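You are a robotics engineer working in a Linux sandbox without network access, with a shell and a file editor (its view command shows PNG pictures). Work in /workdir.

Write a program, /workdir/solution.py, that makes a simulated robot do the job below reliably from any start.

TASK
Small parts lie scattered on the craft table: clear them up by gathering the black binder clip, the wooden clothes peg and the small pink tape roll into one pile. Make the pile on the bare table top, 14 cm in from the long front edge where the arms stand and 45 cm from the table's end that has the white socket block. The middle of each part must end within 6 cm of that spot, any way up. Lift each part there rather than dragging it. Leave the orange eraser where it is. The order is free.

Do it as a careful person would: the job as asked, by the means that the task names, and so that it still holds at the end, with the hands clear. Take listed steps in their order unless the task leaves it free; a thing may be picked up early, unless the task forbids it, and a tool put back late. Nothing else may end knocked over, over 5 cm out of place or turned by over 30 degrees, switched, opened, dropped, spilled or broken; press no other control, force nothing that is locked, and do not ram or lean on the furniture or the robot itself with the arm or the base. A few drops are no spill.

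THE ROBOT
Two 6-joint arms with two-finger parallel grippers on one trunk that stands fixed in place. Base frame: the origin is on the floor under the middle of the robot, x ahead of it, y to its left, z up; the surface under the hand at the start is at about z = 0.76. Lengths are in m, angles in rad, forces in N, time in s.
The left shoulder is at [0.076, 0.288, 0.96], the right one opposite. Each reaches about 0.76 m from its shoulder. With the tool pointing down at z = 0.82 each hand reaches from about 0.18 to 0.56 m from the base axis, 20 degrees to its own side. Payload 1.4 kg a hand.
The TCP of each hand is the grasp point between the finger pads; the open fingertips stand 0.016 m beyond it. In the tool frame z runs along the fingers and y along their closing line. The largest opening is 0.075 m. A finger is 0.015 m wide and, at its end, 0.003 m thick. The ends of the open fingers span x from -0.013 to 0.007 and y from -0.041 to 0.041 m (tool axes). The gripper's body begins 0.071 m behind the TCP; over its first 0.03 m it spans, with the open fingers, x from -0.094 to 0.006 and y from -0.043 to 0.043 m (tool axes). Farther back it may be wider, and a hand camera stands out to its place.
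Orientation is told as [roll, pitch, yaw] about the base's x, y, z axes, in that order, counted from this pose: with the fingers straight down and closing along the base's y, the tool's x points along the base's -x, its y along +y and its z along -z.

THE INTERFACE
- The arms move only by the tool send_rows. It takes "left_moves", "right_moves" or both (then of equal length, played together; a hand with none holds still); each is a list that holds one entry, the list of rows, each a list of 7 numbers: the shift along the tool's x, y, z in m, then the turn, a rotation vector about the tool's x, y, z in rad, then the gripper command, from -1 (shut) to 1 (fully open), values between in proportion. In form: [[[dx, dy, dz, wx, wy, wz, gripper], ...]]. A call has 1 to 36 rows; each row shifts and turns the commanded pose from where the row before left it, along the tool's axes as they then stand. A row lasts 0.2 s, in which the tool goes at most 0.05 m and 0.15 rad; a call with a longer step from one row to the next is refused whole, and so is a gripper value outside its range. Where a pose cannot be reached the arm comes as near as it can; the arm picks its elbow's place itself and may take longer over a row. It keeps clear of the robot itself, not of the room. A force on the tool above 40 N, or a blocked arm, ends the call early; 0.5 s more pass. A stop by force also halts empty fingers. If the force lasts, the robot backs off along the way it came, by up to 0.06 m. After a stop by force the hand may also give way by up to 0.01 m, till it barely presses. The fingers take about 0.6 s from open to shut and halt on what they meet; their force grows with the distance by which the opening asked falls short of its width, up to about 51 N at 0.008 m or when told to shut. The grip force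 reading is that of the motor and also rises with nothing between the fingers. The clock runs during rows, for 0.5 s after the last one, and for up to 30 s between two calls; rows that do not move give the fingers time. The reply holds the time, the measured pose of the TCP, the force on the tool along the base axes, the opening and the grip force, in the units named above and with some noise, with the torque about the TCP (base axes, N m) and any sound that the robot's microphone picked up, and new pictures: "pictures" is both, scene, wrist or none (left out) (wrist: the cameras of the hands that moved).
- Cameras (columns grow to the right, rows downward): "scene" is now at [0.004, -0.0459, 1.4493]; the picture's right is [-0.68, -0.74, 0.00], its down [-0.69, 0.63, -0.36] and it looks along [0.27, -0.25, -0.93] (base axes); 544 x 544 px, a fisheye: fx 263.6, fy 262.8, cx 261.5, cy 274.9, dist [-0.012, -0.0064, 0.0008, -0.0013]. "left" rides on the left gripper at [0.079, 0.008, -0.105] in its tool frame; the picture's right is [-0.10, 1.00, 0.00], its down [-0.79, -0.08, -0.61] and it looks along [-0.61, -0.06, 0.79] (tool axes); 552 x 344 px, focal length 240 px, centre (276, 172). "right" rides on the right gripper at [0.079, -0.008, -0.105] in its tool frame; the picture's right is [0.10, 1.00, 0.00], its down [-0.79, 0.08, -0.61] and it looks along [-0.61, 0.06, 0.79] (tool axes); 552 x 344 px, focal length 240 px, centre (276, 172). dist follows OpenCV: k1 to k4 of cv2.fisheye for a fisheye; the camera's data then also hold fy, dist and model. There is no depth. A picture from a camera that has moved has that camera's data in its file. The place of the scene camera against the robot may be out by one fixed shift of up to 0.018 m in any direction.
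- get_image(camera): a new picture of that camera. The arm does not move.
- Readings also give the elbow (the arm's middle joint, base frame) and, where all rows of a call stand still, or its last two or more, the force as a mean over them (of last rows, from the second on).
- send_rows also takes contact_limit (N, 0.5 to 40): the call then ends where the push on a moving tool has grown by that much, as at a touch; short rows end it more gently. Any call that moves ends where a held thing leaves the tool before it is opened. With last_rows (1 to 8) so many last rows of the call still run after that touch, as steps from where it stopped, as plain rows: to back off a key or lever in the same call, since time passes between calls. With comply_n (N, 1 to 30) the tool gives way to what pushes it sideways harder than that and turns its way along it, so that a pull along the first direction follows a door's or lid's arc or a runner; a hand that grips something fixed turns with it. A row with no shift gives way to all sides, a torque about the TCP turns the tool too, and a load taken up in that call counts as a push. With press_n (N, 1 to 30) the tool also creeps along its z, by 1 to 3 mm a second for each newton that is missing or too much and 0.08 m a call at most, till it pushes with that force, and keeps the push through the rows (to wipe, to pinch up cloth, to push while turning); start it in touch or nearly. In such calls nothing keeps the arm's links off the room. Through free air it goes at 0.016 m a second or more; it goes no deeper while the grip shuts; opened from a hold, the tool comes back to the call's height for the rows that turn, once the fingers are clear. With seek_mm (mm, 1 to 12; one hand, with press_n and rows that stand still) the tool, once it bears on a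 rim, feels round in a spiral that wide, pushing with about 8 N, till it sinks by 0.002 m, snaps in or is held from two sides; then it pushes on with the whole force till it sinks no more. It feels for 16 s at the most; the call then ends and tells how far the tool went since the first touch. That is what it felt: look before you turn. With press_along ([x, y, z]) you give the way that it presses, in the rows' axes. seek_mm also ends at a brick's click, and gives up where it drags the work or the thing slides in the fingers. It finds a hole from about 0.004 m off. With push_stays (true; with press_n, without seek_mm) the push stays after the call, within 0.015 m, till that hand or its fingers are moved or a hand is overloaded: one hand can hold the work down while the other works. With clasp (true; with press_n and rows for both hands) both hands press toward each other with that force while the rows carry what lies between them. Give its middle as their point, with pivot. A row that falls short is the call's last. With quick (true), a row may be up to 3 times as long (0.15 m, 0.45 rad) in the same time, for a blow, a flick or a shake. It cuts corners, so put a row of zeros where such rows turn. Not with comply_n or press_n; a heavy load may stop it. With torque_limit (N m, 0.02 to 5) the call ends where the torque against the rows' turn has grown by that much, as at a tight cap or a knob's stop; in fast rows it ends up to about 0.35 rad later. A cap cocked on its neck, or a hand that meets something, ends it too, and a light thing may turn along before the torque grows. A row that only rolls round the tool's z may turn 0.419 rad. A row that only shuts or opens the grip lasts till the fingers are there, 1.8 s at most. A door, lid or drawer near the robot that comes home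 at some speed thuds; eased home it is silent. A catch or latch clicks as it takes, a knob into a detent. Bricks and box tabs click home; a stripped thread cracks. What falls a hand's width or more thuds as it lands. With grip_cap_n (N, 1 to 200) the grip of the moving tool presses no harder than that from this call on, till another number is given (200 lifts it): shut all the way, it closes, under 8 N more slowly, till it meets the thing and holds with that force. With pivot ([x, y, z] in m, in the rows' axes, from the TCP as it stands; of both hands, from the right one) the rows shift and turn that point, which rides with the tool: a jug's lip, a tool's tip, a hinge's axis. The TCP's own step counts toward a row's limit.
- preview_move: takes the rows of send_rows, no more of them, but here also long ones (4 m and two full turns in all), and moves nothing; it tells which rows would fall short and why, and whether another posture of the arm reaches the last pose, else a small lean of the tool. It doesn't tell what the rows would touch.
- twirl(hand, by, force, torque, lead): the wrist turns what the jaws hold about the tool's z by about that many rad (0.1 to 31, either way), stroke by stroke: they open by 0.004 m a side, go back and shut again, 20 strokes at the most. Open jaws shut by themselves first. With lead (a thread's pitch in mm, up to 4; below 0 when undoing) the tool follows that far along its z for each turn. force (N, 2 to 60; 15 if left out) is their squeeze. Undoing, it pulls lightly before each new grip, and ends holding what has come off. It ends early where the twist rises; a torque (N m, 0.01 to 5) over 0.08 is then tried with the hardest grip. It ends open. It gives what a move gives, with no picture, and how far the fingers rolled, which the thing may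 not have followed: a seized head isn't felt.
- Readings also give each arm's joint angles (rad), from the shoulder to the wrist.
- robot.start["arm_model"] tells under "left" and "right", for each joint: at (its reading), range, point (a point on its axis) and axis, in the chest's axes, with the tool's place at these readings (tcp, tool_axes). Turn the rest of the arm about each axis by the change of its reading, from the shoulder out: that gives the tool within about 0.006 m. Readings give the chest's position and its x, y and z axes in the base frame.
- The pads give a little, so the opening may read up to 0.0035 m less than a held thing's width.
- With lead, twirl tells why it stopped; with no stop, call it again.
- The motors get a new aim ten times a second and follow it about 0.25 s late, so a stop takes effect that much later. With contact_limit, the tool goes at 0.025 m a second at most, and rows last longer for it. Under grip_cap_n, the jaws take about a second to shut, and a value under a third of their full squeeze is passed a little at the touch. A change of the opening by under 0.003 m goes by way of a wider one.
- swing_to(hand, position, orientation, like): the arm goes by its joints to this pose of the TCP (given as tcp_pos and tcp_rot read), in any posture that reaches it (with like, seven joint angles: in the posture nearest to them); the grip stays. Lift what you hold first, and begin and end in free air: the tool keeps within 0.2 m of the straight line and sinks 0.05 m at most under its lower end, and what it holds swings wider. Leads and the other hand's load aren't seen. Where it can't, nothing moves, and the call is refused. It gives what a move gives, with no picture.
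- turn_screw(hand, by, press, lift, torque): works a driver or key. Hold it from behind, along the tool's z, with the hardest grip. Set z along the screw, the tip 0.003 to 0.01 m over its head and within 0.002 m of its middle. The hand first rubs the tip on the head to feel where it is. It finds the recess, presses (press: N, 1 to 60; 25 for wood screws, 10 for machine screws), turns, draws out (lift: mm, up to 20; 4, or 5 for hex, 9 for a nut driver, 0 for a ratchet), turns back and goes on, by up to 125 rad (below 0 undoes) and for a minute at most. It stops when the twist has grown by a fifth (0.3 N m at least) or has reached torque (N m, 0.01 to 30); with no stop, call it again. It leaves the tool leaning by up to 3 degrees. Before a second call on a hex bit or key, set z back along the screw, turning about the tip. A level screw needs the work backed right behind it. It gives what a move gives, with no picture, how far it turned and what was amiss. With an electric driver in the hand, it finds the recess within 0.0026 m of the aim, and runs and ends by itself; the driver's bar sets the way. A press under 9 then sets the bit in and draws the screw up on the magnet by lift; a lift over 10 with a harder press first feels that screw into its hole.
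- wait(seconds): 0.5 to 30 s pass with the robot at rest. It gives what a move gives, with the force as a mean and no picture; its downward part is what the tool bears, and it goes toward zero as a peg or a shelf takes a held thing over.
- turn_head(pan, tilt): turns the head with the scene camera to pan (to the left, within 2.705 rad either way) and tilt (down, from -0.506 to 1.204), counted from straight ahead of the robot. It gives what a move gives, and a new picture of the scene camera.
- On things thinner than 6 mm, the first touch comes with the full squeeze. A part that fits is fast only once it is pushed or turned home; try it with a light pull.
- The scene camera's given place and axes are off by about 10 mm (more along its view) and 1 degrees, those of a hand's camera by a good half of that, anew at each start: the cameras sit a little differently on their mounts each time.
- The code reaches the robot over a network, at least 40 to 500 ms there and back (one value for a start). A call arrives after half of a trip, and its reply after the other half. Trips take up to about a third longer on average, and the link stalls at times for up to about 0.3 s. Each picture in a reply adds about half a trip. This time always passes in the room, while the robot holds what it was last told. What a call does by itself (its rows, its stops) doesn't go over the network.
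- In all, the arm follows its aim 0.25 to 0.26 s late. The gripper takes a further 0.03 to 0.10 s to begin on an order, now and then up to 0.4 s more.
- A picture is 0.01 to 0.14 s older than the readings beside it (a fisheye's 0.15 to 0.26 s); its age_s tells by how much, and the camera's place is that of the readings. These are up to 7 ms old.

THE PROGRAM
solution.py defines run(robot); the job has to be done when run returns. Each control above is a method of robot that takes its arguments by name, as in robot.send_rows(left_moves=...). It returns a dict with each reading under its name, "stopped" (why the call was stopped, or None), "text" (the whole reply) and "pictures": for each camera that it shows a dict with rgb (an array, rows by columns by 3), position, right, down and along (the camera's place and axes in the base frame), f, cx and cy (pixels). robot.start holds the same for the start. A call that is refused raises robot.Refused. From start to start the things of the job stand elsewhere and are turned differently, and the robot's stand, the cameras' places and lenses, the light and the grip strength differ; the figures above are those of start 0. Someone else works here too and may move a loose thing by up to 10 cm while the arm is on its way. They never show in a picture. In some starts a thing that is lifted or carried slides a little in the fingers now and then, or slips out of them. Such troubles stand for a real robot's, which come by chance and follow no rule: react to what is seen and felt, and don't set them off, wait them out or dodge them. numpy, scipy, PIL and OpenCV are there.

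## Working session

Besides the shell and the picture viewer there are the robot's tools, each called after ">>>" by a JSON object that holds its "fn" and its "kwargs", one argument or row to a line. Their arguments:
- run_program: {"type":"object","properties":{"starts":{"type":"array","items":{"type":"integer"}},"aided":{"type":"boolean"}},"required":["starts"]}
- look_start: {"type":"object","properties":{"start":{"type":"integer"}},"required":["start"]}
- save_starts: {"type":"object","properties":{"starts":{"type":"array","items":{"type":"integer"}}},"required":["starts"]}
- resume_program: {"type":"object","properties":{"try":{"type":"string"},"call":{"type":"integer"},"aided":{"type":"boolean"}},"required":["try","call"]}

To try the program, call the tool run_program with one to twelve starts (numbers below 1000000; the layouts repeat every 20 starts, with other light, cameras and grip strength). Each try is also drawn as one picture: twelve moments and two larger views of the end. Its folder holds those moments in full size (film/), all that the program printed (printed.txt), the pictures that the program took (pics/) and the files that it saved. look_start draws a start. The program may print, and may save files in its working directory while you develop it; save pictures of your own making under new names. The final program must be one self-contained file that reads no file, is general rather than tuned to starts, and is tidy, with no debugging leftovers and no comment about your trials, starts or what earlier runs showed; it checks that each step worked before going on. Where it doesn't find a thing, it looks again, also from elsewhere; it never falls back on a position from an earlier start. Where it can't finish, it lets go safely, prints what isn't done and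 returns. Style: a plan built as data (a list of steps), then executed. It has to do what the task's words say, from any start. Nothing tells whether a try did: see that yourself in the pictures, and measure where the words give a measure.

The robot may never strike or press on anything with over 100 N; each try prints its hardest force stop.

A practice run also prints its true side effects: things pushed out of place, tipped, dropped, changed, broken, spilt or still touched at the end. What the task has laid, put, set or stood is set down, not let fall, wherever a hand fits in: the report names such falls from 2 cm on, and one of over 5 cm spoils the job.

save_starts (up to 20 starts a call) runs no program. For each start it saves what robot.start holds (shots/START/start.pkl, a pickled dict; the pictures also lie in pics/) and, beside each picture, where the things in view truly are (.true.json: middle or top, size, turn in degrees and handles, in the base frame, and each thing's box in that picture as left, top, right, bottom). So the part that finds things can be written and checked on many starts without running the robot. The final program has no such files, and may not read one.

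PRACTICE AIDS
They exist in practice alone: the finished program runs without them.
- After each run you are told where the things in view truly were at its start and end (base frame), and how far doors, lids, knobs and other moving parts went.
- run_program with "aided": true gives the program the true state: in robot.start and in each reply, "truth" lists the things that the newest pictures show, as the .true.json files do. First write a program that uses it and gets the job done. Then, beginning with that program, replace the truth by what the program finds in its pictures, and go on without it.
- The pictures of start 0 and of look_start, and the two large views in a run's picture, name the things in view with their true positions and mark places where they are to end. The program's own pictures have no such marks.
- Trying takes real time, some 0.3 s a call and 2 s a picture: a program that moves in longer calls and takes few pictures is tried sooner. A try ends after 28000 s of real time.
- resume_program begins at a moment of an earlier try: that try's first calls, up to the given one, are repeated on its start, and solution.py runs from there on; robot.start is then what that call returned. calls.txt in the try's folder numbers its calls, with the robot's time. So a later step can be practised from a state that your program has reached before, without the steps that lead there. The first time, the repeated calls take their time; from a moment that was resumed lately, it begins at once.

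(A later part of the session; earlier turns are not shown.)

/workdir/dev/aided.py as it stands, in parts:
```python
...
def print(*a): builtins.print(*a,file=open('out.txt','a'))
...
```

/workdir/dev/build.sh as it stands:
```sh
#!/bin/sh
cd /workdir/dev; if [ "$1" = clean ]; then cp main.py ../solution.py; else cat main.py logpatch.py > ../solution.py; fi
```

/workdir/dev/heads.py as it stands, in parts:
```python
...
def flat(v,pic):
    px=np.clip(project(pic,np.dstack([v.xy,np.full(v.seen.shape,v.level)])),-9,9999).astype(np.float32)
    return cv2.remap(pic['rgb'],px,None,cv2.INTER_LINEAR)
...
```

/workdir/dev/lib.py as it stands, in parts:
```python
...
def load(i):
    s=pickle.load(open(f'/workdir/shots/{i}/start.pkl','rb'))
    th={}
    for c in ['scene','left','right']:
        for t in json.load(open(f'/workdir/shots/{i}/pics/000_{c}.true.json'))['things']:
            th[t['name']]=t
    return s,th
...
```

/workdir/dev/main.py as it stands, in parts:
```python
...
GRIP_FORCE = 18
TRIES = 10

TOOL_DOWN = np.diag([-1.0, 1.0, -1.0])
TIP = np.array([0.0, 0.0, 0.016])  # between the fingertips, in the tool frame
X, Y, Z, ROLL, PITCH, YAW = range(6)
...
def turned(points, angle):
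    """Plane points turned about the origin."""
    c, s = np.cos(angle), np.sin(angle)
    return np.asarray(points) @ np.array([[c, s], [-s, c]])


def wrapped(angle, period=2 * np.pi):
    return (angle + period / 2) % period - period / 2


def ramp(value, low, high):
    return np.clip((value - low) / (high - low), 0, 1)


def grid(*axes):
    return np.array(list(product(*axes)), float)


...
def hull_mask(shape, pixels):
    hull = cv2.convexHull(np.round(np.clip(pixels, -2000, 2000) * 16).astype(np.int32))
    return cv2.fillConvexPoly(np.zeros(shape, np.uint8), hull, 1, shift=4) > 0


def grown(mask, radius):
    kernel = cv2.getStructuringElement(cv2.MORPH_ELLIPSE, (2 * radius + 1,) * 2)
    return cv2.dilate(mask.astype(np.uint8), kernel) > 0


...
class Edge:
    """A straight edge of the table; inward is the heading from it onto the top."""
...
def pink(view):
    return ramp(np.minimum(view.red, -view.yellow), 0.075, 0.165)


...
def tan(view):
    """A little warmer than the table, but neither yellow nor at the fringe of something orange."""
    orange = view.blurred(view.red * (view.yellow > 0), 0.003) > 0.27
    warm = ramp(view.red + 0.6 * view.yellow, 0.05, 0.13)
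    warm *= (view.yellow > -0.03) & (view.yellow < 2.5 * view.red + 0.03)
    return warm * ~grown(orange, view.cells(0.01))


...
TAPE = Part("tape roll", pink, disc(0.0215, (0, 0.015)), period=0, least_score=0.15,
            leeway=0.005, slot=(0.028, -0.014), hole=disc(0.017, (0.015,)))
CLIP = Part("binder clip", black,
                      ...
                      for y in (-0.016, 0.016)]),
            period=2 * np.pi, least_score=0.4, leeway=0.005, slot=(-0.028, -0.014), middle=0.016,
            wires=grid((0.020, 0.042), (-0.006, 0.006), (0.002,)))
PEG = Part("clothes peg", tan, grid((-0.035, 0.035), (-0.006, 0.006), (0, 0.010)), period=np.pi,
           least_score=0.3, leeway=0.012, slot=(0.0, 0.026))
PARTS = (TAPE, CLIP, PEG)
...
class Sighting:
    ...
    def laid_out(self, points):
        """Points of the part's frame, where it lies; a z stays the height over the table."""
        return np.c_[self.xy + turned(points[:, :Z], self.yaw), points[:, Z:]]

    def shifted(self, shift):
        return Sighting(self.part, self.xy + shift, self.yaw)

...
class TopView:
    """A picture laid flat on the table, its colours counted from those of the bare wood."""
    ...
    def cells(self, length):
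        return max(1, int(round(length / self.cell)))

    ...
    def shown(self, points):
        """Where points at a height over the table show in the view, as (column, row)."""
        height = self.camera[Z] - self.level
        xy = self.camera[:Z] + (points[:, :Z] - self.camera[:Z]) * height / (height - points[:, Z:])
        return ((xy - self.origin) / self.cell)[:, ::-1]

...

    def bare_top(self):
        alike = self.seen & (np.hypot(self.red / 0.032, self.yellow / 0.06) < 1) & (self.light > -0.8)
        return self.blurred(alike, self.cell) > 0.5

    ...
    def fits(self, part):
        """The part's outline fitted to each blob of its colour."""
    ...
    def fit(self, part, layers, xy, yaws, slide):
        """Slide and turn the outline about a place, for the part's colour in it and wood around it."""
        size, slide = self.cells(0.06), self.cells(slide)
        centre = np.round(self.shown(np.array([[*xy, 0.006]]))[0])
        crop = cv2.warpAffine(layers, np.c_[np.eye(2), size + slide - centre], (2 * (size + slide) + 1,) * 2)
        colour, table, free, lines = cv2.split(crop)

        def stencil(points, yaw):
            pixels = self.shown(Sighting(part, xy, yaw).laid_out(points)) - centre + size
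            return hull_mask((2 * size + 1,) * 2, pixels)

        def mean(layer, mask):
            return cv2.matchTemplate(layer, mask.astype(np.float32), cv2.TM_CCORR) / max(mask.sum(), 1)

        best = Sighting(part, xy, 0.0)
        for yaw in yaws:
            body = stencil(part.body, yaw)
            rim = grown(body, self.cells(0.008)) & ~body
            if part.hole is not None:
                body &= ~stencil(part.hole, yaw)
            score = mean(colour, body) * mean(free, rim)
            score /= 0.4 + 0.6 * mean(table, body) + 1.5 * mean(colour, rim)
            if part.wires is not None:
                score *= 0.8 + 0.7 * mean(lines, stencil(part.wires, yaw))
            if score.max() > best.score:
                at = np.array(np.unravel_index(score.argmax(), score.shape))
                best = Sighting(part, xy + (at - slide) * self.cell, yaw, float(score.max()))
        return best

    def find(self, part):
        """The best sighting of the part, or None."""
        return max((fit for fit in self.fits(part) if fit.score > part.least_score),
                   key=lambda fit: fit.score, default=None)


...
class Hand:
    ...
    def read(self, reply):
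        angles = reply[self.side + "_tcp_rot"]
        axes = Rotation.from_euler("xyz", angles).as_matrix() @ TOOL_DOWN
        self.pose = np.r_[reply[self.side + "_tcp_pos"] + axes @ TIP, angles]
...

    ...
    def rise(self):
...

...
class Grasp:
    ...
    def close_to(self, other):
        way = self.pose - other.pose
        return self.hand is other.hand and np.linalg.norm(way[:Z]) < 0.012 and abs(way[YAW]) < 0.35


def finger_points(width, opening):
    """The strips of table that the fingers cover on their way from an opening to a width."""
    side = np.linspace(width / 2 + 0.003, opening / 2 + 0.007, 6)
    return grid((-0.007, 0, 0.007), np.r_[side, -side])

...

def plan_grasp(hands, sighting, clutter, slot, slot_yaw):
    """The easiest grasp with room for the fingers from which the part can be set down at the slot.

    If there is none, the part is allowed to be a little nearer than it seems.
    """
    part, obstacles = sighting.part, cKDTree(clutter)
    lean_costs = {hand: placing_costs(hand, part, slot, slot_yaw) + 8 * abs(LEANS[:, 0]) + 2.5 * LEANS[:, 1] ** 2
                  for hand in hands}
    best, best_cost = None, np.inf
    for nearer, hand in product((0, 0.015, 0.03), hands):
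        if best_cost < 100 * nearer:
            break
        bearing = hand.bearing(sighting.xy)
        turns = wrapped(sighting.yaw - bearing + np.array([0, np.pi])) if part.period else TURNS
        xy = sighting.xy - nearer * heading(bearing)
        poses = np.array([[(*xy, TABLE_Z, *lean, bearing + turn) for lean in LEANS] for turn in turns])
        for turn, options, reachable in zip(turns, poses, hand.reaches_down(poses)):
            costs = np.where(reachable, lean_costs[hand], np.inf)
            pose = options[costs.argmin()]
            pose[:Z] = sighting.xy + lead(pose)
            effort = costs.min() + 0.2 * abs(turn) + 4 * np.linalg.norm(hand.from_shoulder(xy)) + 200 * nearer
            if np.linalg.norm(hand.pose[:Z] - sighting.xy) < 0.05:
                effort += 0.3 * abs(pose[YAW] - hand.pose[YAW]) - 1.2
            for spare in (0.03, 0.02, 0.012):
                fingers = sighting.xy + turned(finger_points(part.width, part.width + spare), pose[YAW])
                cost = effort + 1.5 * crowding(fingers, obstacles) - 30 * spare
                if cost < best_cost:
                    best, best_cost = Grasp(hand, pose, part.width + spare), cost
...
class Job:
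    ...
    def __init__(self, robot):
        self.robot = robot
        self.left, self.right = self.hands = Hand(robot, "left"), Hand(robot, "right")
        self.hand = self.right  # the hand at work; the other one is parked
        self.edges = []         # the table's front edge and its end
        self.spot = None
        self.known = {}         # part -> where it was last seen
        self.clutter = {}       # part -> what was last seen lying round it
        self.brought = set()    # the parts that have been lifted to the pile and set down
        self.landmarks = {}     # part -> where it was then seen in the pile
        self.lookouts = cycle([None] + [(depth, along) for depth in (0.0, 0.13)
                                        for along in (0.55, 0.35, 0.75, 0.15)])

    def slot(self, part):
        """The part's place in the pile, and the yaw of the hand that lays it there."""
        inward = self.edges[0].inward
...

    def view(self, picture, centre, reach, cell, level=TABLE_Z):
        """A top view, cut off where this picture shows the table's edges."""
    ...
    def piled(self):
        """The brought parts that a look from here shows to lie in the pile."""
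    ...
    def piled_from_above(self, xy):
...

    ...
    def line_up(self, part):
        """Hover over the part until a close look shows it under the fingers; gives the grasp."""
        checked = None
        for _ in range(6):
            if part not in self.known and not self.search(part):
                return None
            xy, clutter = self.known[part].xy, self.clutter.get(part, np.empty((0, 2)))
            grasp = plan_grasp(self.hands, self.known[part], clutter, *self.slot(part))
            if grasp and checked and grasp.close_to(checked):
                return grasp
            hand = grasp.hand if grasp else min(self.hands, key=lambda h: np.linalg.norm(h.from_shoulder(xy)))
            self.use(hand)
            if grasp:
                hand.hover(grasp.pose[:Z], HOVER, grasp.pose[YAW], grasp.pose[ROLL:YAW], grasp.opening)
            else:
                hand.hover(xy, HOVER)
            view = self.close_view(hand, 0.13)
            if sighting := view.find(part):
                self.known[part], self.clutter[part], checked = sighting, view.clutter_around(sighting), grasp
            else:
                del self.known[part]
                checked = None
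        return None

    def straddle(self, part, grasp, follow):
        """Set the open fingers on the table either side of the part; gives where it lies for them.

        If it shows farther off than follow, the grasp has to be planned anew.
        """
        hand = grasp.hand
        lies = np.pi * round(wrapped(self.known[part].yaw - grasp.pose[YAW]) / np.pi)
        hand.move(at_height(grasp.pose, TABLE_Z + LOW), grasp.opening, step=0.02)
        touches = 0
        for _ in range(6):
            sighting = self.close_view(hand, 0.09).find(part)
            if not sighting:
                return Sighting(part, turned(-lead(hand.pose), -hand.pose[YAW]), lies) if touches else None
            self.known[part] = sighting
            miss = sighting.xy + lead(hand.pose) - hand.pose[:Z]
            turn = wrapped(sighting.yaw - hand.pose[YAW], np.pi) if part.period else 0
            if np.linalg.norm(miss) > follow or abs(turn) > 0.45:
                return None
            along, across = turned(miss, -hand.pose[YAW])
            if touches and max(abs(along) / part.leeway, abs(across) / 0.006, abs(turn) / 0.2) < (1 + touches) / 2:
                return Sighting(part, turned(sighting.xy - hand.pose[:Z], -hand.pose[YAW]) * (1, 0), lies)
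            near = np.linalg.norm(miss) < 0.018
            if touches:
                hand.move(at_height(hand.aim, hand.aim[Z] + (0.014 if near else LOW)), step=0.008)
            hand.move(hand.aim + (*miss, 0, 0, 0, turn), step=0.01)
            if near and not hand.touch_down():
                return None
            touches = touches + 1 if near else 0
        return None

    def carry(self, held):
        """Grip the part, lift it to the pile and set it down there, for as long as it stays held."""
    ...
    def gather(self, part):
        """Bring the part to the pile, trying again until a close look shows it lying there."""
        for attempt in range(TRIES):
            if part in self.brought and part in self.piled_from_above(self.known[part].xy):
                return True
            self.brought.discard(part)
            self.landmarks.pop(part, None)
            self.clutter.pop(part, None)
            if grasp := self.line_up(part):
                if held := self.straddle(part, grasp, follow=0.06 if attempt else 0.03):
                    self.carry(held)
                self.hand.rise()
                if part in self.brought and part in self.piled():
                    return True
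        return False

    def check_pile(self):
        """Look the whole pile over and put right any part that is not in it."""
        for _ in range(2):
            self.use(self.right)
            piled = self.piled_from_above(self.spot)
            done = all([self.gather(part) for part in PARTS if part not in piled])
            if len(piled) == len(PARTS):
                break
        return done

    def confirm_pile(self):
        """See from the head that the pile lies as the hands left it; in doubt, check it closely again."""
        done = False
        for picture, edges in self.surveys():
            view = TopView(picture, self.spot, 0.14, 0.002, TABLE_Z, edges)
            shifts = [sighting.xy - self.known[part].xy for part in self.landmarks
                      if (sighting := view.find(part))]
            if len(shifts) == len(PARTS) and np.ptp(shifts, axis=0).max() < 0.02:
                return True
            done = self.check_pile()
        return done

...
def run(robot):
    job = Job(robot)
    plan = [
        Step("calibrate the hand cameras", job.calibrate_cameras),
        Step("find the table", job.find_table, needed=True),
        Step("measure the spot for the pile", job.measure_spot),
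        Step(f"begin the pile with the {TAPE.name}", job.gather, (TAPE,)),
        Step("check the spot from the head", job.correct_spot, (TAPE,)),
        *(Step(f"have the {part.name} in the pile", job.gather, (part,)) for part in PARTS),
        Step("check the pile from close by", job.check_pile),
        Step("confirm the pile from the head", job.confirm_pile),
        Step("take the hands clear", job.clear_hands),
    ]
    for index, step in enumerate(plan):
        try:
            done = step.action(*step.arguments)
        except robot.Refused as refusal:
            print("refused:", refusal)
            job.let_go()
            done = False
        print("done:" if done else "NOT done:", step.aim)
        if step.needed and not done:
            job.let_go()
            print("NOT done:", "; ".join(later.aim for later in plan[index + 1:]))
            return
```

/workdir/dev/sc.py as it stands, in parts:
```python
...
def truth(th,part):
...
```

View /workdir/pics/a.png

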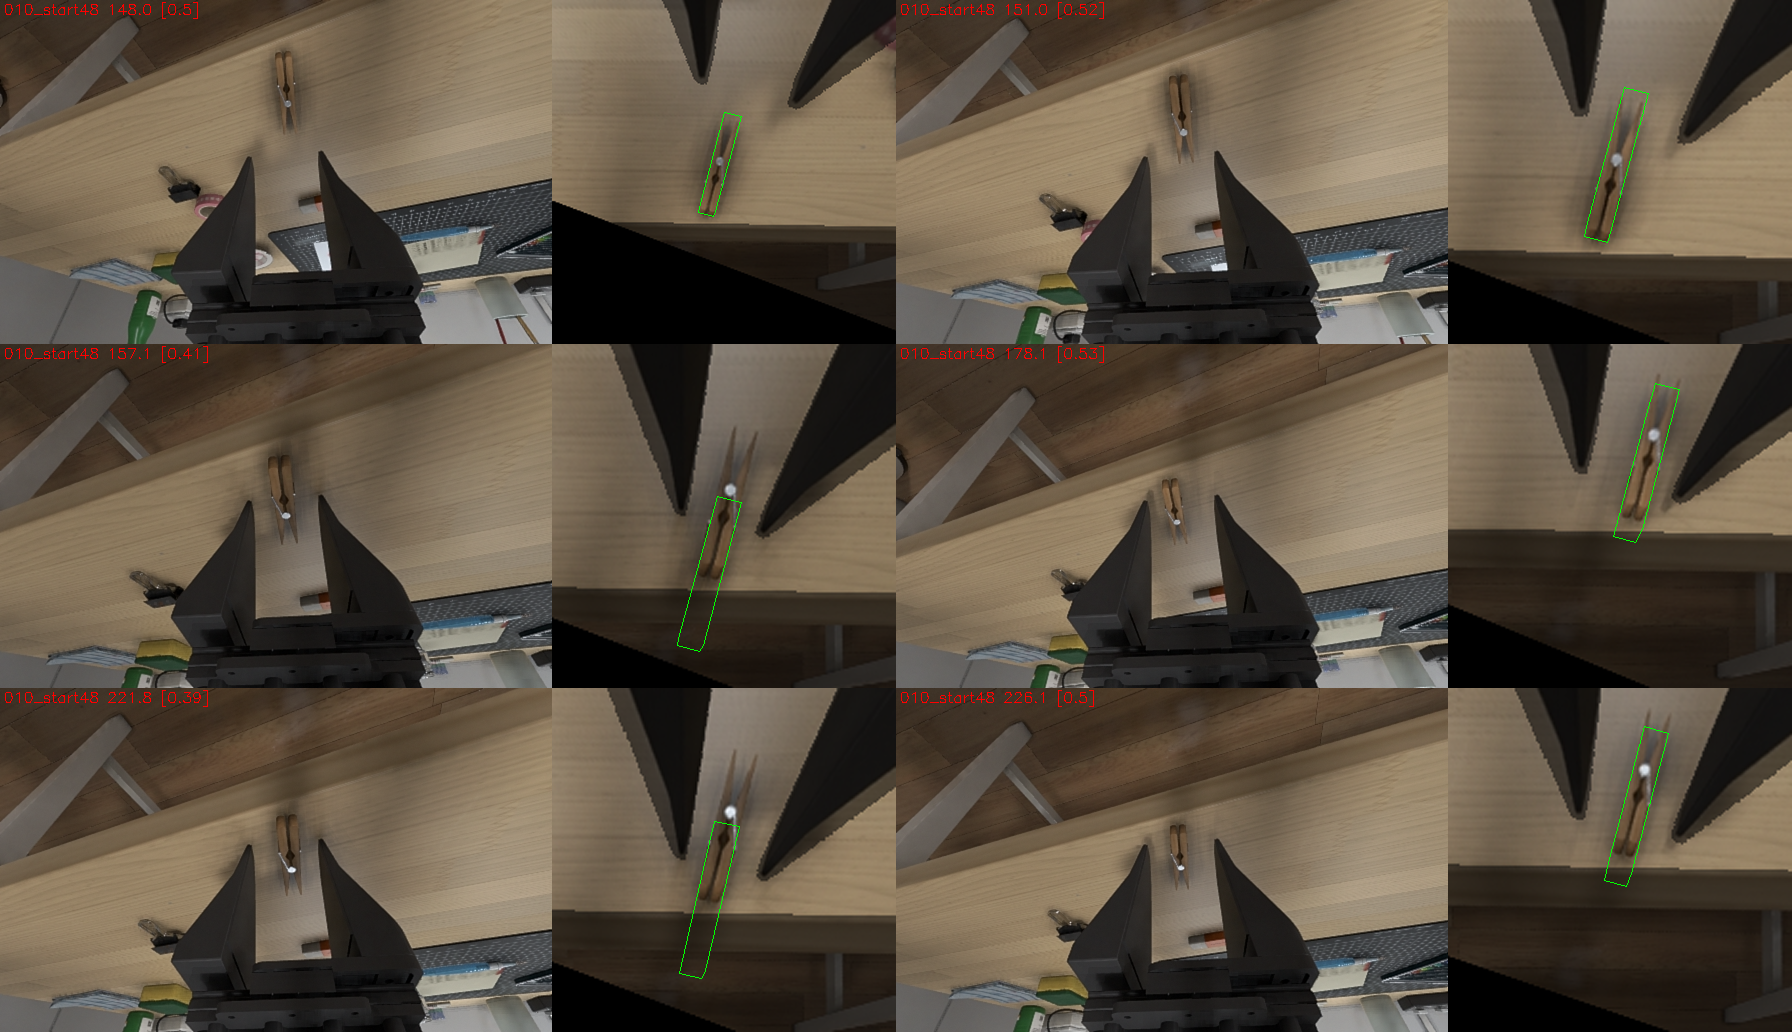

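```bash
cd /workdir/dev && python - <<'E'
s=open('main.py').read()
def rep(a,b):
    global s
    assert s.count(a)==1,(a,s.count(a)); s=s.replace(a,b)
rep("score /= 0.4 + 0.6 * mean(table, body) + 1.5 * mean(colour, rim)","score /= 1 - EXC + EXC * mean(table, body) + 1.5 * mean(colour, rim)")
s=s.replace("TRIES = 10\n","TRIES = 10\nEXC = 0.6\n")
open('main.py','w').write(s)
E
cat > t16.py <<'E'
import pickle,main,glob,sys,os
from main import *
from sc import truth
from multiprocessing import Pool
cv2.setNumThreads(1)
P={p.name:p for p in PARTS};CFG=(0.6,0.4,0.25,0.1)
def one(d):
    L,V=pickle.load(open(d+'/log2.pkl','rb'));out=[]
    for i,r in enumerate(V[:60]):
        if not r['found']: continue
        v=TopView(r['pic'],r['centre'],r['reach'],r['cell'],r['level'],[Edge(*e) for e in r['edges']])
        for n,f in r['found']:
            T=truth(r['th'],P[n]);z=r['th'][{'tape roll':'paper tape roll'}.get(n,n)]['centre'][2]
            inview=(abs(T.xy-r['centre'])<np.array(r['reach'])-0.02).all()
            if z>0.775 or not(inview or f): continue
            o=[]
            for main.EXC in CFG:
                o.append([(s.score,*turned(s.xy-T.xy,-T.yaw),wrapped(s.yaw-T.yaw)) for s in v.fits(P[n])])
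            out.append((d[14:],i,r['t'],n,str(r['reach']),o))
    return out
if __name__=='__main__':
    R=sum(Pool(2).map(one,sorted(glob.glob('/workdir/runs/009*')+glob.glob('/workdir/runs/010*')),chunksize=1),[])
    pickle.dump(R,open('t16.pkl','wb'))
E
time python t16.py; cat > t16b.py <<'E'
import pickle,numpy as np
from main import PARTS
np.set_printoptions(precision=2,suppress=True,linewidth=200)
R=pickle.load(open('t16.pkl','rb'))
for p in PARTS:
  for kind in sorted({r[4] for r in R}):
    o=[r for r in R if r[3]==p.name and r[4]==kind]
    if not o: continue
    print(p.name,kind,len(o))
    for k in range(len(o[0][5])):
        tr=np.array([max([f for f in r[5][k] if np.hypot(f[1],f[2])<0.05],default=(0,np.nan,np.nan,np.nan)) for r in o]);fa=np.array([max([f[0] for f in r[5][k] if np.hypot(f[1],f[2])>=0.05],default=0) for r in o])
        ok=tr[:,0]>p.least_score;e=np.hypot(tr[ok,1],tr[ok,2])*1000
        print('   ',k,'true pct',np.percentile(tr[:,0],(0,5,25,50)),'missed',(~ok).sum(),'false top',np.sort(fa)[-3:],'err pct',np.percentile(e,(50,90,100)).round() if len(e) else '')
E
python t16b.py
```

```text
tape roll (0.23, 0.45) 24
    0 true pct [0.28 0.29 0.31 0.34] missed 0 false top [0 0 0] err pct [15. 28. 45.]
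    1 true pct [0.28 0.29 0.31 0.34] missed 0 false top [0 0 0] err pct [15. 28. 45.]
    2 true pct [0.28 0.29 0.31 0.34] missed 0 false top [0 0 0] err pct [15. 28. 45.]
    3 true pct [0.28 0.29 0.31 0.34] missed 0 false top [0 0 0] err pct [15. 28. 45.]
tape roll 0.09 92
    0 true pct [0.21 0.33 0.52 0.65] missed 0 false top [0 0 0] err pct [ 6. 16. 25.]
    1 true pct [0.21 0.33 0.52 0.65] missed 0 false top [0 0 0] err pct [ 6. 16. 25.]
    2 true pct [0.21 0.33 0.52 0.65] missed 0 false top [0 0 0] err pct [ 6. 16. 25.]
    3 true pct [0.21 0.33 0.51 0.65] missed 0 false top [0 0 0] err pct [ 6. 16. 25.]
tape roll 0.13 289
    0 true pct [0.   0.32 0.51 0.68] missed 3 false top [0 0 0] err pct [ 7. 18. 42.]
    1 true pct [0.   0.31 0.5  0.68] missed 5 false top [0 0 0] err pct [ 7. 18. 42.]
    2 true pct [0.   0.29 0.48 0.68] missed 5 false top [0 0 0] err pct [ 7. 18. 42.]
    3 true pct [0.   0.28 0.48 0.68] missed 5 false top [0 0 0] err pct [ 7. 18. 42.]
tape roll 0.14 33
    0 true pct [0.26 0.28 0.31 0.34] missed 0 false top [0 0 0] err pct [16. 25. 43.]
    1 true pct [0.26 0.28 0.31 0.34] missed 0 false top [0 0 0] err pct [16. 25. 43.]
    2 true pct [0.26 0.28 0.31 0.34] missed 0 false top [0 0 0] err pct [16. 25. 43.]
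    3 true pct [0.26 0.28 0.31 0.34] missed 0 false top [0 0 0] err pct [16. 25. 43.]
binder clip (0.23, 0.45) 24
    0 true pct [0.44 0.46 0.52 0.56] missed 0 false top [0.2  0.21 0.22] err pct [17. 29. 41.]
    1 true pct [0.44 0.46 0.52 0.56] missed 0 false top [0.2  0.21 0.22] err pct [17. 29. 41.]
    2 true pct [0.44 0.46 0.52 0.56] missed 0 false top [0.2  0.21 0.22] err pct [17. 29. 41.]
    3 true pct [0.44 0.46 0.52 0.56] missed 0 false top [0.2  0.21 0.22] err pct [17. 29. 41.]
binder clip 0.09 53
    0 true pct [0.44 0.57 0.67 0.75] missed 0 false top [0.11 0.12 0.14] err pct [ 4.  6. 12.]
    1 true pct [0.44 0.57 0.67 0.75] missed 0 false top [0.   0.   0.11] err pct [ 4.  6. 12.]
    2 true pct [0.44 0.57 0.67 0.75] missed 0 false top [0.  0.  0.1] err pct [ 4.  6. 12.]
    3 true pct [0.44 0.57 0.67 0.75] missed 0 false top [0 0 0] err pct [ 4.  6. 12.]
binder clip 0.13 179
    0 true pct [0.   0.54 0.7  0.78] missed 2 false top [0.23 0.24 0.25] err pct [ 6. 12. 27.]
    1 true pct [0.   0.52 0.7  0.78] missed 3 false top [0.23 0.24 0.25] err pct [ 6. 12. 27.]
    2 true pct [0.   0.52 0.7  0.78] missed 3 false top [0.23 0.24 0.25] err pct [ 6. 13. 27.]
    3 true pct [0.   0.51 0.7  0.78] missed 3 false top [0.23 0.24 0.25] err pct [ 6. 12. 27.]
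binder clip 0.14 33
    0 true pct [0.42 0.44 0.47 0.5 ] missed 0 false top [0.17 0.18 0.18] err pct [16. 25. 42.]
    1 true pct [0.42 0.44 0.47 0.5 ] missed 0 false top [0.17 0.18 0.18] err pct [16. 25. 42.]
    2 true pct [0.42 0.44 0.47 0.5 ] missed 0 false top [0.17 0.18 0.18] err pct [16. 25. 42.]
    3 true pct [0.42 0.44 0.47 0.5 ] missed 0 false top [0.17 0.17 0.18] err pct [16. 25. 42.]
clothes peg (0.2, 0.26) 2
    0 true pct [0.51 0.51 0.51 0.51] missed 0 false top [0 0] err pct [ 9. 11. 11.]
    1 true pct [0.5 0.5 0.5 0.5] missed 0 false top [0 0] err pct [8. 9. 9.]
    2 true pct [0.49 0.49 0.5  0.5 ] missed 0 false top [0 0] err pct [8. 9. 9.]
    3 true pct [0.49 0.49 0.49 0.5 ] missed 0 false top [0 0] err pct [8. 9. 9.]
clothes peg (0.23, 0.45) 24
    0 true pct [0.16 0.24 0.36 0.43] missed 3 false top [0.   0.1  0.24] err pct [13. 30. 41.]
    1 true pct [0.16 0.24 0.36 0.43] missed 3 false top [0.  0.  0.1] err pct [13. 25. 41.]
    2 true pct [0.15 0.24 0.36 0.43] missed 3 false top [0.  0.  0.1] err pct [13. 25. 41.]
    3 true pct [0.15 0.24 0.36 0.43] missed 3 false top [0.  0.  0.1] err pct [13. 25. 41.]
clothes peg 0.09 75
    0 true pct [0.19 0.39 0.49 0.53] missed 1 false top [0 0 0] err pct [ 5. 36. 38.]
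    1 true pct [0.19 0.37 0.48 0.52] missed 1 false top [0 0 0] err pct [ 4.  8. 34.]
    2 true pct [0.19 0.36 0.47 0.52] missed 1 false top [0 0 0] err pct [ 4.  8. 21.]
    3 true pct [0.19 0.35 0.46 0.52] missed 1 false top [0 0 0] err pct [ 4.  9. 22.]
clothes peg 0.13 137
    0 true pct [0.   0.38 0.53 0.59] missed 1 false top [0.2  0.21 0.23] err pct [ 6. 17. 43.]
    1 true pct [0.   0.35 0.53 0.59] missed 4 false top [0.2  0.21 0.23] err pct [ 6. 16. 34.]
    2 true pct [0.   0.35 0.53 0.58] missed 5 false top [0.2  0.21 0.23] err pct [ 6. 16. 34.]
    3 true pct [0.   0.34 0.53 0.58] missed 5 false top [0.2  0.21 0.23] err pct [ 6. 16. 34.]
clothes peg 0.14 33
    0 true pct [0.   0.   0.13 0.21] missed 33 false top [0.   0.21 0.27] err pct 
    1 true pct [0.   0.   0.13 0.21] missed 33 false top [0.   0.21 0.27] err pct 
    2 true pct [0.   0.   0.13 0.21] missed 33 false top [0.   0.21 0.27] err pct 
    3 true pct [0.   0.   0.13 0.21] missed 33 false top [0.   0.21 0.27] err pct 
real	8m20.297s
user	16m2.015s
sys	0m1.230s
```

```bash
cd /workdir/dev && cat > t17.py <<'E'
import pickle,glob,vt
from main import *
from heads import flat
from sc import truth
A=[]
for d in sorted(glob.glob('/workdir/runs/010*')):
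    V=pickle.load(open(d+'/log2.pkl','rb'))[1]
    r=[r for r in V if r['reach']==0.14][0]
    if '48' in d: r=[r for r in V if r['reach']==(0.23,0.45)][0];r['centre']=truth(r['th'],PEG).xy
    v=TopView(r['pic'],r['centre'],0.1,0.002,r['level'],[Edge(*e) for e in r['edges']])
    im=flat(v,r['pic']);t=np.dstack([tan(v),v.clutter*0.5,pink(v)])*255
    f=max(v.fits(PEG),key=lambda s:s.score,default=None)
    im=cv2.resize(np.hstack([im[::-1,::-1],t[::-1,::-1].astype(np.uint8)]),None,fx=2.5,fy=2.5);cv2.putText(im,d[-2:]+' %.2f'%(f.score if f else 0),(3,14),0,0.5,(255,255,0),1);A.append(im)
vt.grid(A,3)
E
python t17.py
```

```text
(no output)
```

View /workdir/pics/a.png

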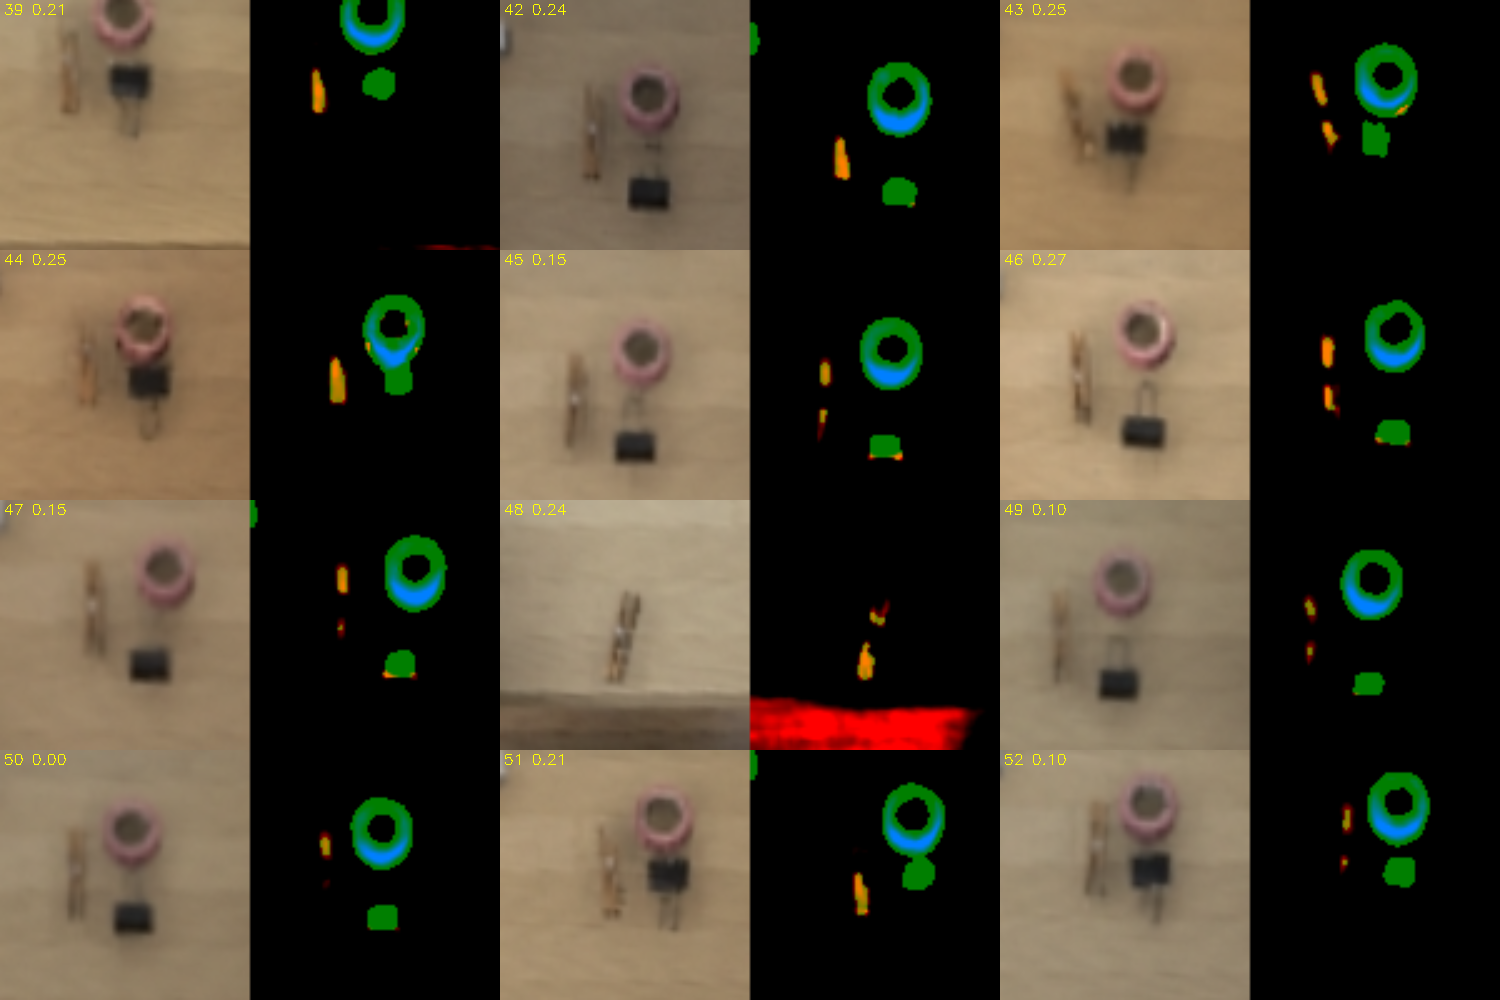

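```bash
cd /workdir/dev && python - <<'E'
s=open('main.py').read()
def rep(a,b):
    global s
    assert s.count(a)==1,(a,s.count(a)); s=s.replace(a,b)
rep("score /= 1 - EXC + EXC * mean(table, body) + 1.5 * mean(colour, rim)","score /= 0.75 + 0.25 * mean(table, body) + 1.5 * mean(colour, rim)")
rep("TRIES = 10\nEXC = 0.6\n","TRIES = 15             # for each part, over the whole job\n")
rep('''    def bare_top(self):
''','''    def shows(self, sighting):
        """Whether the part's colour shows where it is taken to lie."""
        outline = hull_mask(self.seen.shape, self.shown(sighting.laid_out(sighting.part.body)))
        colour = sighting.part.colour(self)[grown(outline, self.cells(0.008))]
        return colour.sum() * self.cell ** 2 > 2e-5

    def bare_top(self):
''')
rep('''            shifts = [sighting.xy - self.known[part].xy for part in self.landmarks
                      if (sighting := view.find(part))]
            if len(shifts) == len(PARTS) and np.ptp(shifts, axis=0).max() < 0.02:
                return True
''','''            if len(self.landmarks) == len(PARTS) and (sighting := view.find(anchor)):
                shift = sighting.xy - self.known[anchor].xy
                if all(view.shows(self.known[part].shifted(shift)) for part in PARTS):
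                    return True
''')
rep("def confirm_pile(self):","def confirm_pile(self, anchor):")
rep("job.confirm_pile),","job.confirm_pile, (TAPE,)),")
rep('''def plan_grasp(hands, sighting, clutter, slot, slot_yaw):
    """The easiest grasp with room for the fingers from which the part can be set down at the slot.

    If there is none, the part is allowed to be a little nearer than it seems.
''','''def plan_grasp(hands, sighting, clutter, failed, slot, slot_yaw):
    """The easiest grasp with room for the fingers from which the part can be set down at the slot.

    Grasps like the failed ones count as harder. If none is in reach, the part is allowed to be a
    little nearer than it seems.
''')
rep('''            costs = np.where(reachable, lean_costs[hand], np.inf)
''','''            costs = np.where(reachable, lean_costs[hand], np.inf)
            costs += 0.6 * sum(grasp.likeness(hand, options) for grasp in failed)
''')
rep('''        return self.hand is other.hand and np.linalg.norm(way[:Z]) < 0.012 and abs(way[YAW]) < 0.35
''','''        return self.hand is other.hand and np.linalg.norm(way[:Z]) < 0.012 and abs(way[YAW]) < 0.35

    def likeness(self, hand, poses):
        """For each pose of a hand, from 1 if it is turned as this grasp is to 0 if quite otherwise."""
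        turns = np.linalg.norm((poses - self.pose)[:, ROLL:], axis=1)
        return (hand is self.hand) * (1 - ramp(turns, 0, 0.5))
''')
rep('''        self.brought = set() ''','''        self.failed = {part: [] for part in PARTS}  # the grasps that did not bring it to the pile
        self.tries = dict.fromkeys(PARTS, 0)
        self.brought = set() ''')
rep("grasp = plan_grasp(self.hands, self.known[part], clutter, *self.slot(part))","grasp = plan_grasp(self.hands, self.known[part], clutter, self.failed[part][1:], *self.slot(part))")
rep('''    def straddle(self, part, grasp, follow):
        """Set the open fingers on the table either side of the part; gives where it lies for them.

        If it shows farther off than follow, the grasp has to be planned anew.
        """
        hand = grasp.hand
''','''    def straddle(self, part, grasp):
        """Set the open fingers on the table either side of the part; gives where it lies for them.

        If it shows far off, the grasp has to be planned anew. Each failure makes this less exacting.
        """
        hand, failures = grasp.hand, len(self.failed[part])
''')
rep("if np.linalg.norm(miss) > follow or abs(turn) > 0.45:","if np.linalg.norm(miss) > (0.06 if failures else 0.03) or abs(turn) > 0.45:")
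rep('''            if touches and max(abs(along) / part.leeway, abs(across) / 0.006, abs(turn) / 0.2) < (1 + touches) / 2:
''','''            misfit = max(abs(along) / part.leeway, abs(across) / 0.006, abs(turn) / 0.2)
            if touches and misfit < (1 + touches + failures // 2) / 2:
''')
a=s.index("        for attempt in range(TRIES):");b=s.index("    def check_pile(self):")
s=s[:a]+'''        while not (part in self.brought and part in self.piled_from_above(self.known[part].xy)):
            self.brought.discard(part)
            self.landmarks.pop(part, None)
            self.clutter.pop(part, None)
            if self.tries[part] == TRIES:
                return False
            self.tries[part] += 1
            if grasp := self.line_up(part):
                if held := self.straddle(part, grasp):
                    self.carry(held)
                self.hand.rise()
                if part in self.brought and part in self.piled():
                    break
                self.failed[part].append(grasp)
        return True

'''+s[b:]
open('main.py','w').write(s)
E
sed -n '/def line_up/,/^@dataclass/p' main.py; cat > t18.py <<'E'
import pickle,glob
from main import *
P={p.name:p for p in PARTS}
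for d in sorted(glob.glob('/workdir/runs/010*')):
    if '48' in d: continue
    V=pickle.load(open(d+'/log2.pkl','rb'))[1];o=[]
    for i,r in enumerate(V):
        if r['reach']!=0.14: continue
        q=[x for x in V[:i] if x['reach']==0.13 and x['cell']==0.001][-1];K={P[n]:Sighting(P[n],*f) for n,f in q['found'] if f}
        v=TopView(r['pic'],r['centre'],0.14,0.002,r['level'],[Edge(*e) for e in r['edges']]);sh=v.find(TAPE).xy-K[TAPE].xy
        def amt(s):
            outline = hull_mask(v.seen.shape, v.shown(s.laid_out(s.part.body)))
            return round(s.part.colour(v)[grown(outline, v.cells(0.008))].sum()*4)
        o.append([amt(K[p].shifted(sh)) for p in K]+[amt(K[PEG].shifted(sh+(0,0.04)))])
    print(d[14:],o)
E
python t18.py
```

```text
    def line_up(self, part):
        """Hover over the part until a close look shows it under the fingers; gives the grasp."""
        checked = None
        for _ in range(6):
            if part not in self.known and not self.search(part):
                return None
            xy, clutter = self.known[part].xy, self.clutter.get(part, np.empty((0, 2)))
            grasp = plan_grasp(self.hands, self.known[part], clutter, self.failed[part][1:], *self.slot(part))
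            if grasp and checked and grasp.close_to(checked):
                return grasp
            hand = grasp.hand if grasp else min(self.hands, key=lambda h: np.linalg.norm(h.from_shoulder(xy)))
            self.use(hand)
            if grasp:
                hand.hover(grasp.pose[:Z], HOVER, grasp.pose[YAW], grasp.pose[ROLL:YAW], grasp.opening)
            else:
                hand.hover(xy, HOVER)
            view = self.close_view(hand, 0.13)
            if sighting := view.find(part):
                self.known[part], self.clutter[part], checked = sighting, view.clutter_around(sighting), grasp
            else:
                del self.known[part]
                checked = None
        return None

    def straddle(self, part, grasp):
        """Set the open fingers on the table either side of the part; gives where it lies for them.

        If it shows far off, the grasp has to be planned anew. Each failure makes this less exacting.
        """
        hand, failures = grasp.hand, len(self.failed[part])
        lies = np.pi * round(wrapped(self.known[part].yaw - grasp.pose[YAW]) / np.pi)
        hand.move(at_height(grasp.pose, TABLE_Z + LOW), grasp.opening, step=0.02)
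        touches = 0
        for _ in range(6):
            sighting = self.close_view(hand, 0.09).find(part)
            if not sighting:
                return Sighting(part, turned(-lead(hand.pose), -hand.pose[YAW]), lies) if touches else None
            self.known[part] = sighting
            miss = sighting.xy + lead(hand.pose) - hand.pose[:Z]
            turn = wrapped(sighting.yaw - hand.pose[YAW], np.pi) if part.period else 0
            if np.linalg.norm(miss) > (0.06 if failures else 0.03) or abs(turn) > 0.45:
                return None
            along, across = turned(miss, -hand.pose[YAW])
            misfit = max(abs(along) / part.leeway, abs(across) / 0.006, abs(turn) / 0.2)
            if touches and misfit < (1 + touches + failures // 2) / 2:
                return Sighting(part, turned(sighting.xy - hand.pose[:Z], -hand.pose[YAW]) * (1, 0), lies)
            near = np.linalg.norm(miss) < 0.018
            if touches:
                hand.move(at_height(hand.aim, hand.aim[Z] + (0.014 if near else LOW)), step=0.008)
            hand.move(hand.aim + (*miss, 0, 0, 0, turn), step=0.01)
            if near and not hand.touch_down():
                return None
            touches = touches + 1 if near else 0
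        return None

    def carry(self, held):
        """Grip the part, lift it to the pile and set it down there, for as long as it stays held."""
        hand, part, lean = self.hand, held.part, self.hand.aim[ROLL:YAW]
        slot, inward = self.slot(part)
        hand.move(opening=0, grip_cap_n=GRIP_FORCE)
        gripped = hand.width

        def holding():
            return max(0.005, gripped - 0.006) < hand.width < part.width + 0.006

        if holding():
            hand.move(at_height(hand.aim, hand.aim[Z] + CARRY), step=0.012)
        if holding():
            beside = self.spot + turned((0, 0.06 * hand.outward), inward)
            hand.move(plan_place(hand, held, lean, [], beside, beside, inward), step=0.025)
        if holding():
            seen, shift = self.look_at_pile()
            others = {other: landmark.shifted(shift) for other, landmark in self.landmarks.items()} | seen
            others.pop(part, None)
            hand.move(plan_place(hand, held, lean, others.values(), self.spot + shift, slot + shift, inward),
                      step=0.02)
        if holding() and hand.touch_down() and holding():
            self.brought.add(part)
        yaw = hand.pose[YAW]
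        self.known[part] = Sighting(part, hand.pose[:Z] + turned(held.xy, yaw), yaw + held.yaw)
        hand.move(opening=max(hand.width, part.width) + 0.012)

    def gather(self, part):
        """Bring the part to the pile, trying again until a close look shows it lying there."""
        while not (part in self.brought and part in self.piled_from_above(self.known[part].xy)):
            self.brought.discard(part)
            self.landmarks.pop(part, None)
            self.clutter.pop(part, None)
            if self.tries[part] == TRIES:
                return False
            self.tries[part] += 1
            if grasp := self.line_up(part):
                if held := self.straddle(part, grasp):
                    self.carry(held)
                self.hand.rise()
                if part in self.brought and part in self.piled():
                    break
                self.failed[part].append(grasp)
        return True

    def check_pile(self):
        """Look the whole pile over and put right any part that is not in it."""
        for _ in range(2):
            self.use(self.right)
            piled = self.piled_from_above(self.spot)
            done = all([self.gather(part) for part in PARTS if part not in piled])
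            if len(piled) == len(PARTS):
                break
        return done

    def confirm_pile(self, anchor):
        """See from the head that the pile lies as the hands left it; in doubt, check it closely again."""
        done = False
        for picture, edges in self.surveys():
            view = TopView(picture, self.spot, 0.14, 0.002, TABLE_Z, edges)
            if len(self.landmarks) == len(PARTS) and (sighting := view.find(anchor)):
                shift = sighting.xy - self.known[anchor].xy
                if all(view.shows(self.known[part].shifted(shift)) for part in PARTS):
                    return True
            done = self.check_pile()
        return done

    def let_go(self):
        """Set down whatever a hand still holds and take the hands away."""
        for hand in self.hands:
            if hand.opening == 0:
                hand.touch_down()
                hand.move(opening=hand.width + 0.012)
        self.clear_hands()


@dataclass
010_start39 [[503, 553, 235, 0], [538, 609, 303, 0], [565, 570, 260, 0]]
010_start42 [[616, 625, 266, 0], [623, 633, 349, 0], [641, 642, 227, 0]]
010_start43 [[406, 507, 275, 0], [447, 509, 243, 0], [407, 510, 246, 0]]
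010_start44 [[488, 612, 280, 0], [459, 656, 242, 0], [474, 631, 257, 0]]
010_start45 [[501, 540, 163, 0], [477, 560, 212, 0], [441, 556, 163, 0]]
010_start46 [[464, 581, 317, 0], [503, 600, 353, 0], [557, 590, 183, 0]]
010_start47 [[554, 522, 169, 0], [428, 536, 269, 0], [361, 519, 179, 0]]
010_start49 [[495, 506, 110, 0], [538, 543, 116, 0], [525, 538, 81, 0]]
010_start50 [[482, 502, 94, 0], [490, 537, 151, 0], [473, 505, 85, 0]]
010_start51 [[513, 599, 219, 0], [606, 680, 228, 0], [495, 667, 226, 0]]
010_start52 [[550, 572, 114, 0], [525, 548, 166, 0], [516, 564, 71, 0]]
```

```bash
cd /workdir/dev && python - <<'E'
s=open('main.py').read()
def rep(a,b):
    global s
    assert s.count(a)==1,(a,s.count(a)); s=s.replace(a,b)
rep("self.cell ** 2 > 2e-5","self.cell ** 2 > 3.5e-5")
rep("slot=(0.028, -0.014)","slot=(0.027, -0.016)")
rep("slot=(-0.028, -0.014)","slot=(-0.027, -0.016)")
rep("slot=(0.0, 0.026)","slot=(0.0, 0.024)")
open('main.py','w').write(s)
E
cp main.py main_v3b.py; sh build.sh && python -c "import sys; sys.path.insert(0,'/workdir'); import solution" && echo ok; rm -f ../runs/010_start48/pics/*; df -h /workdir | tail -1
```

```text
ok
/dev/vda        252G  4.2G   78G   6% /
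```

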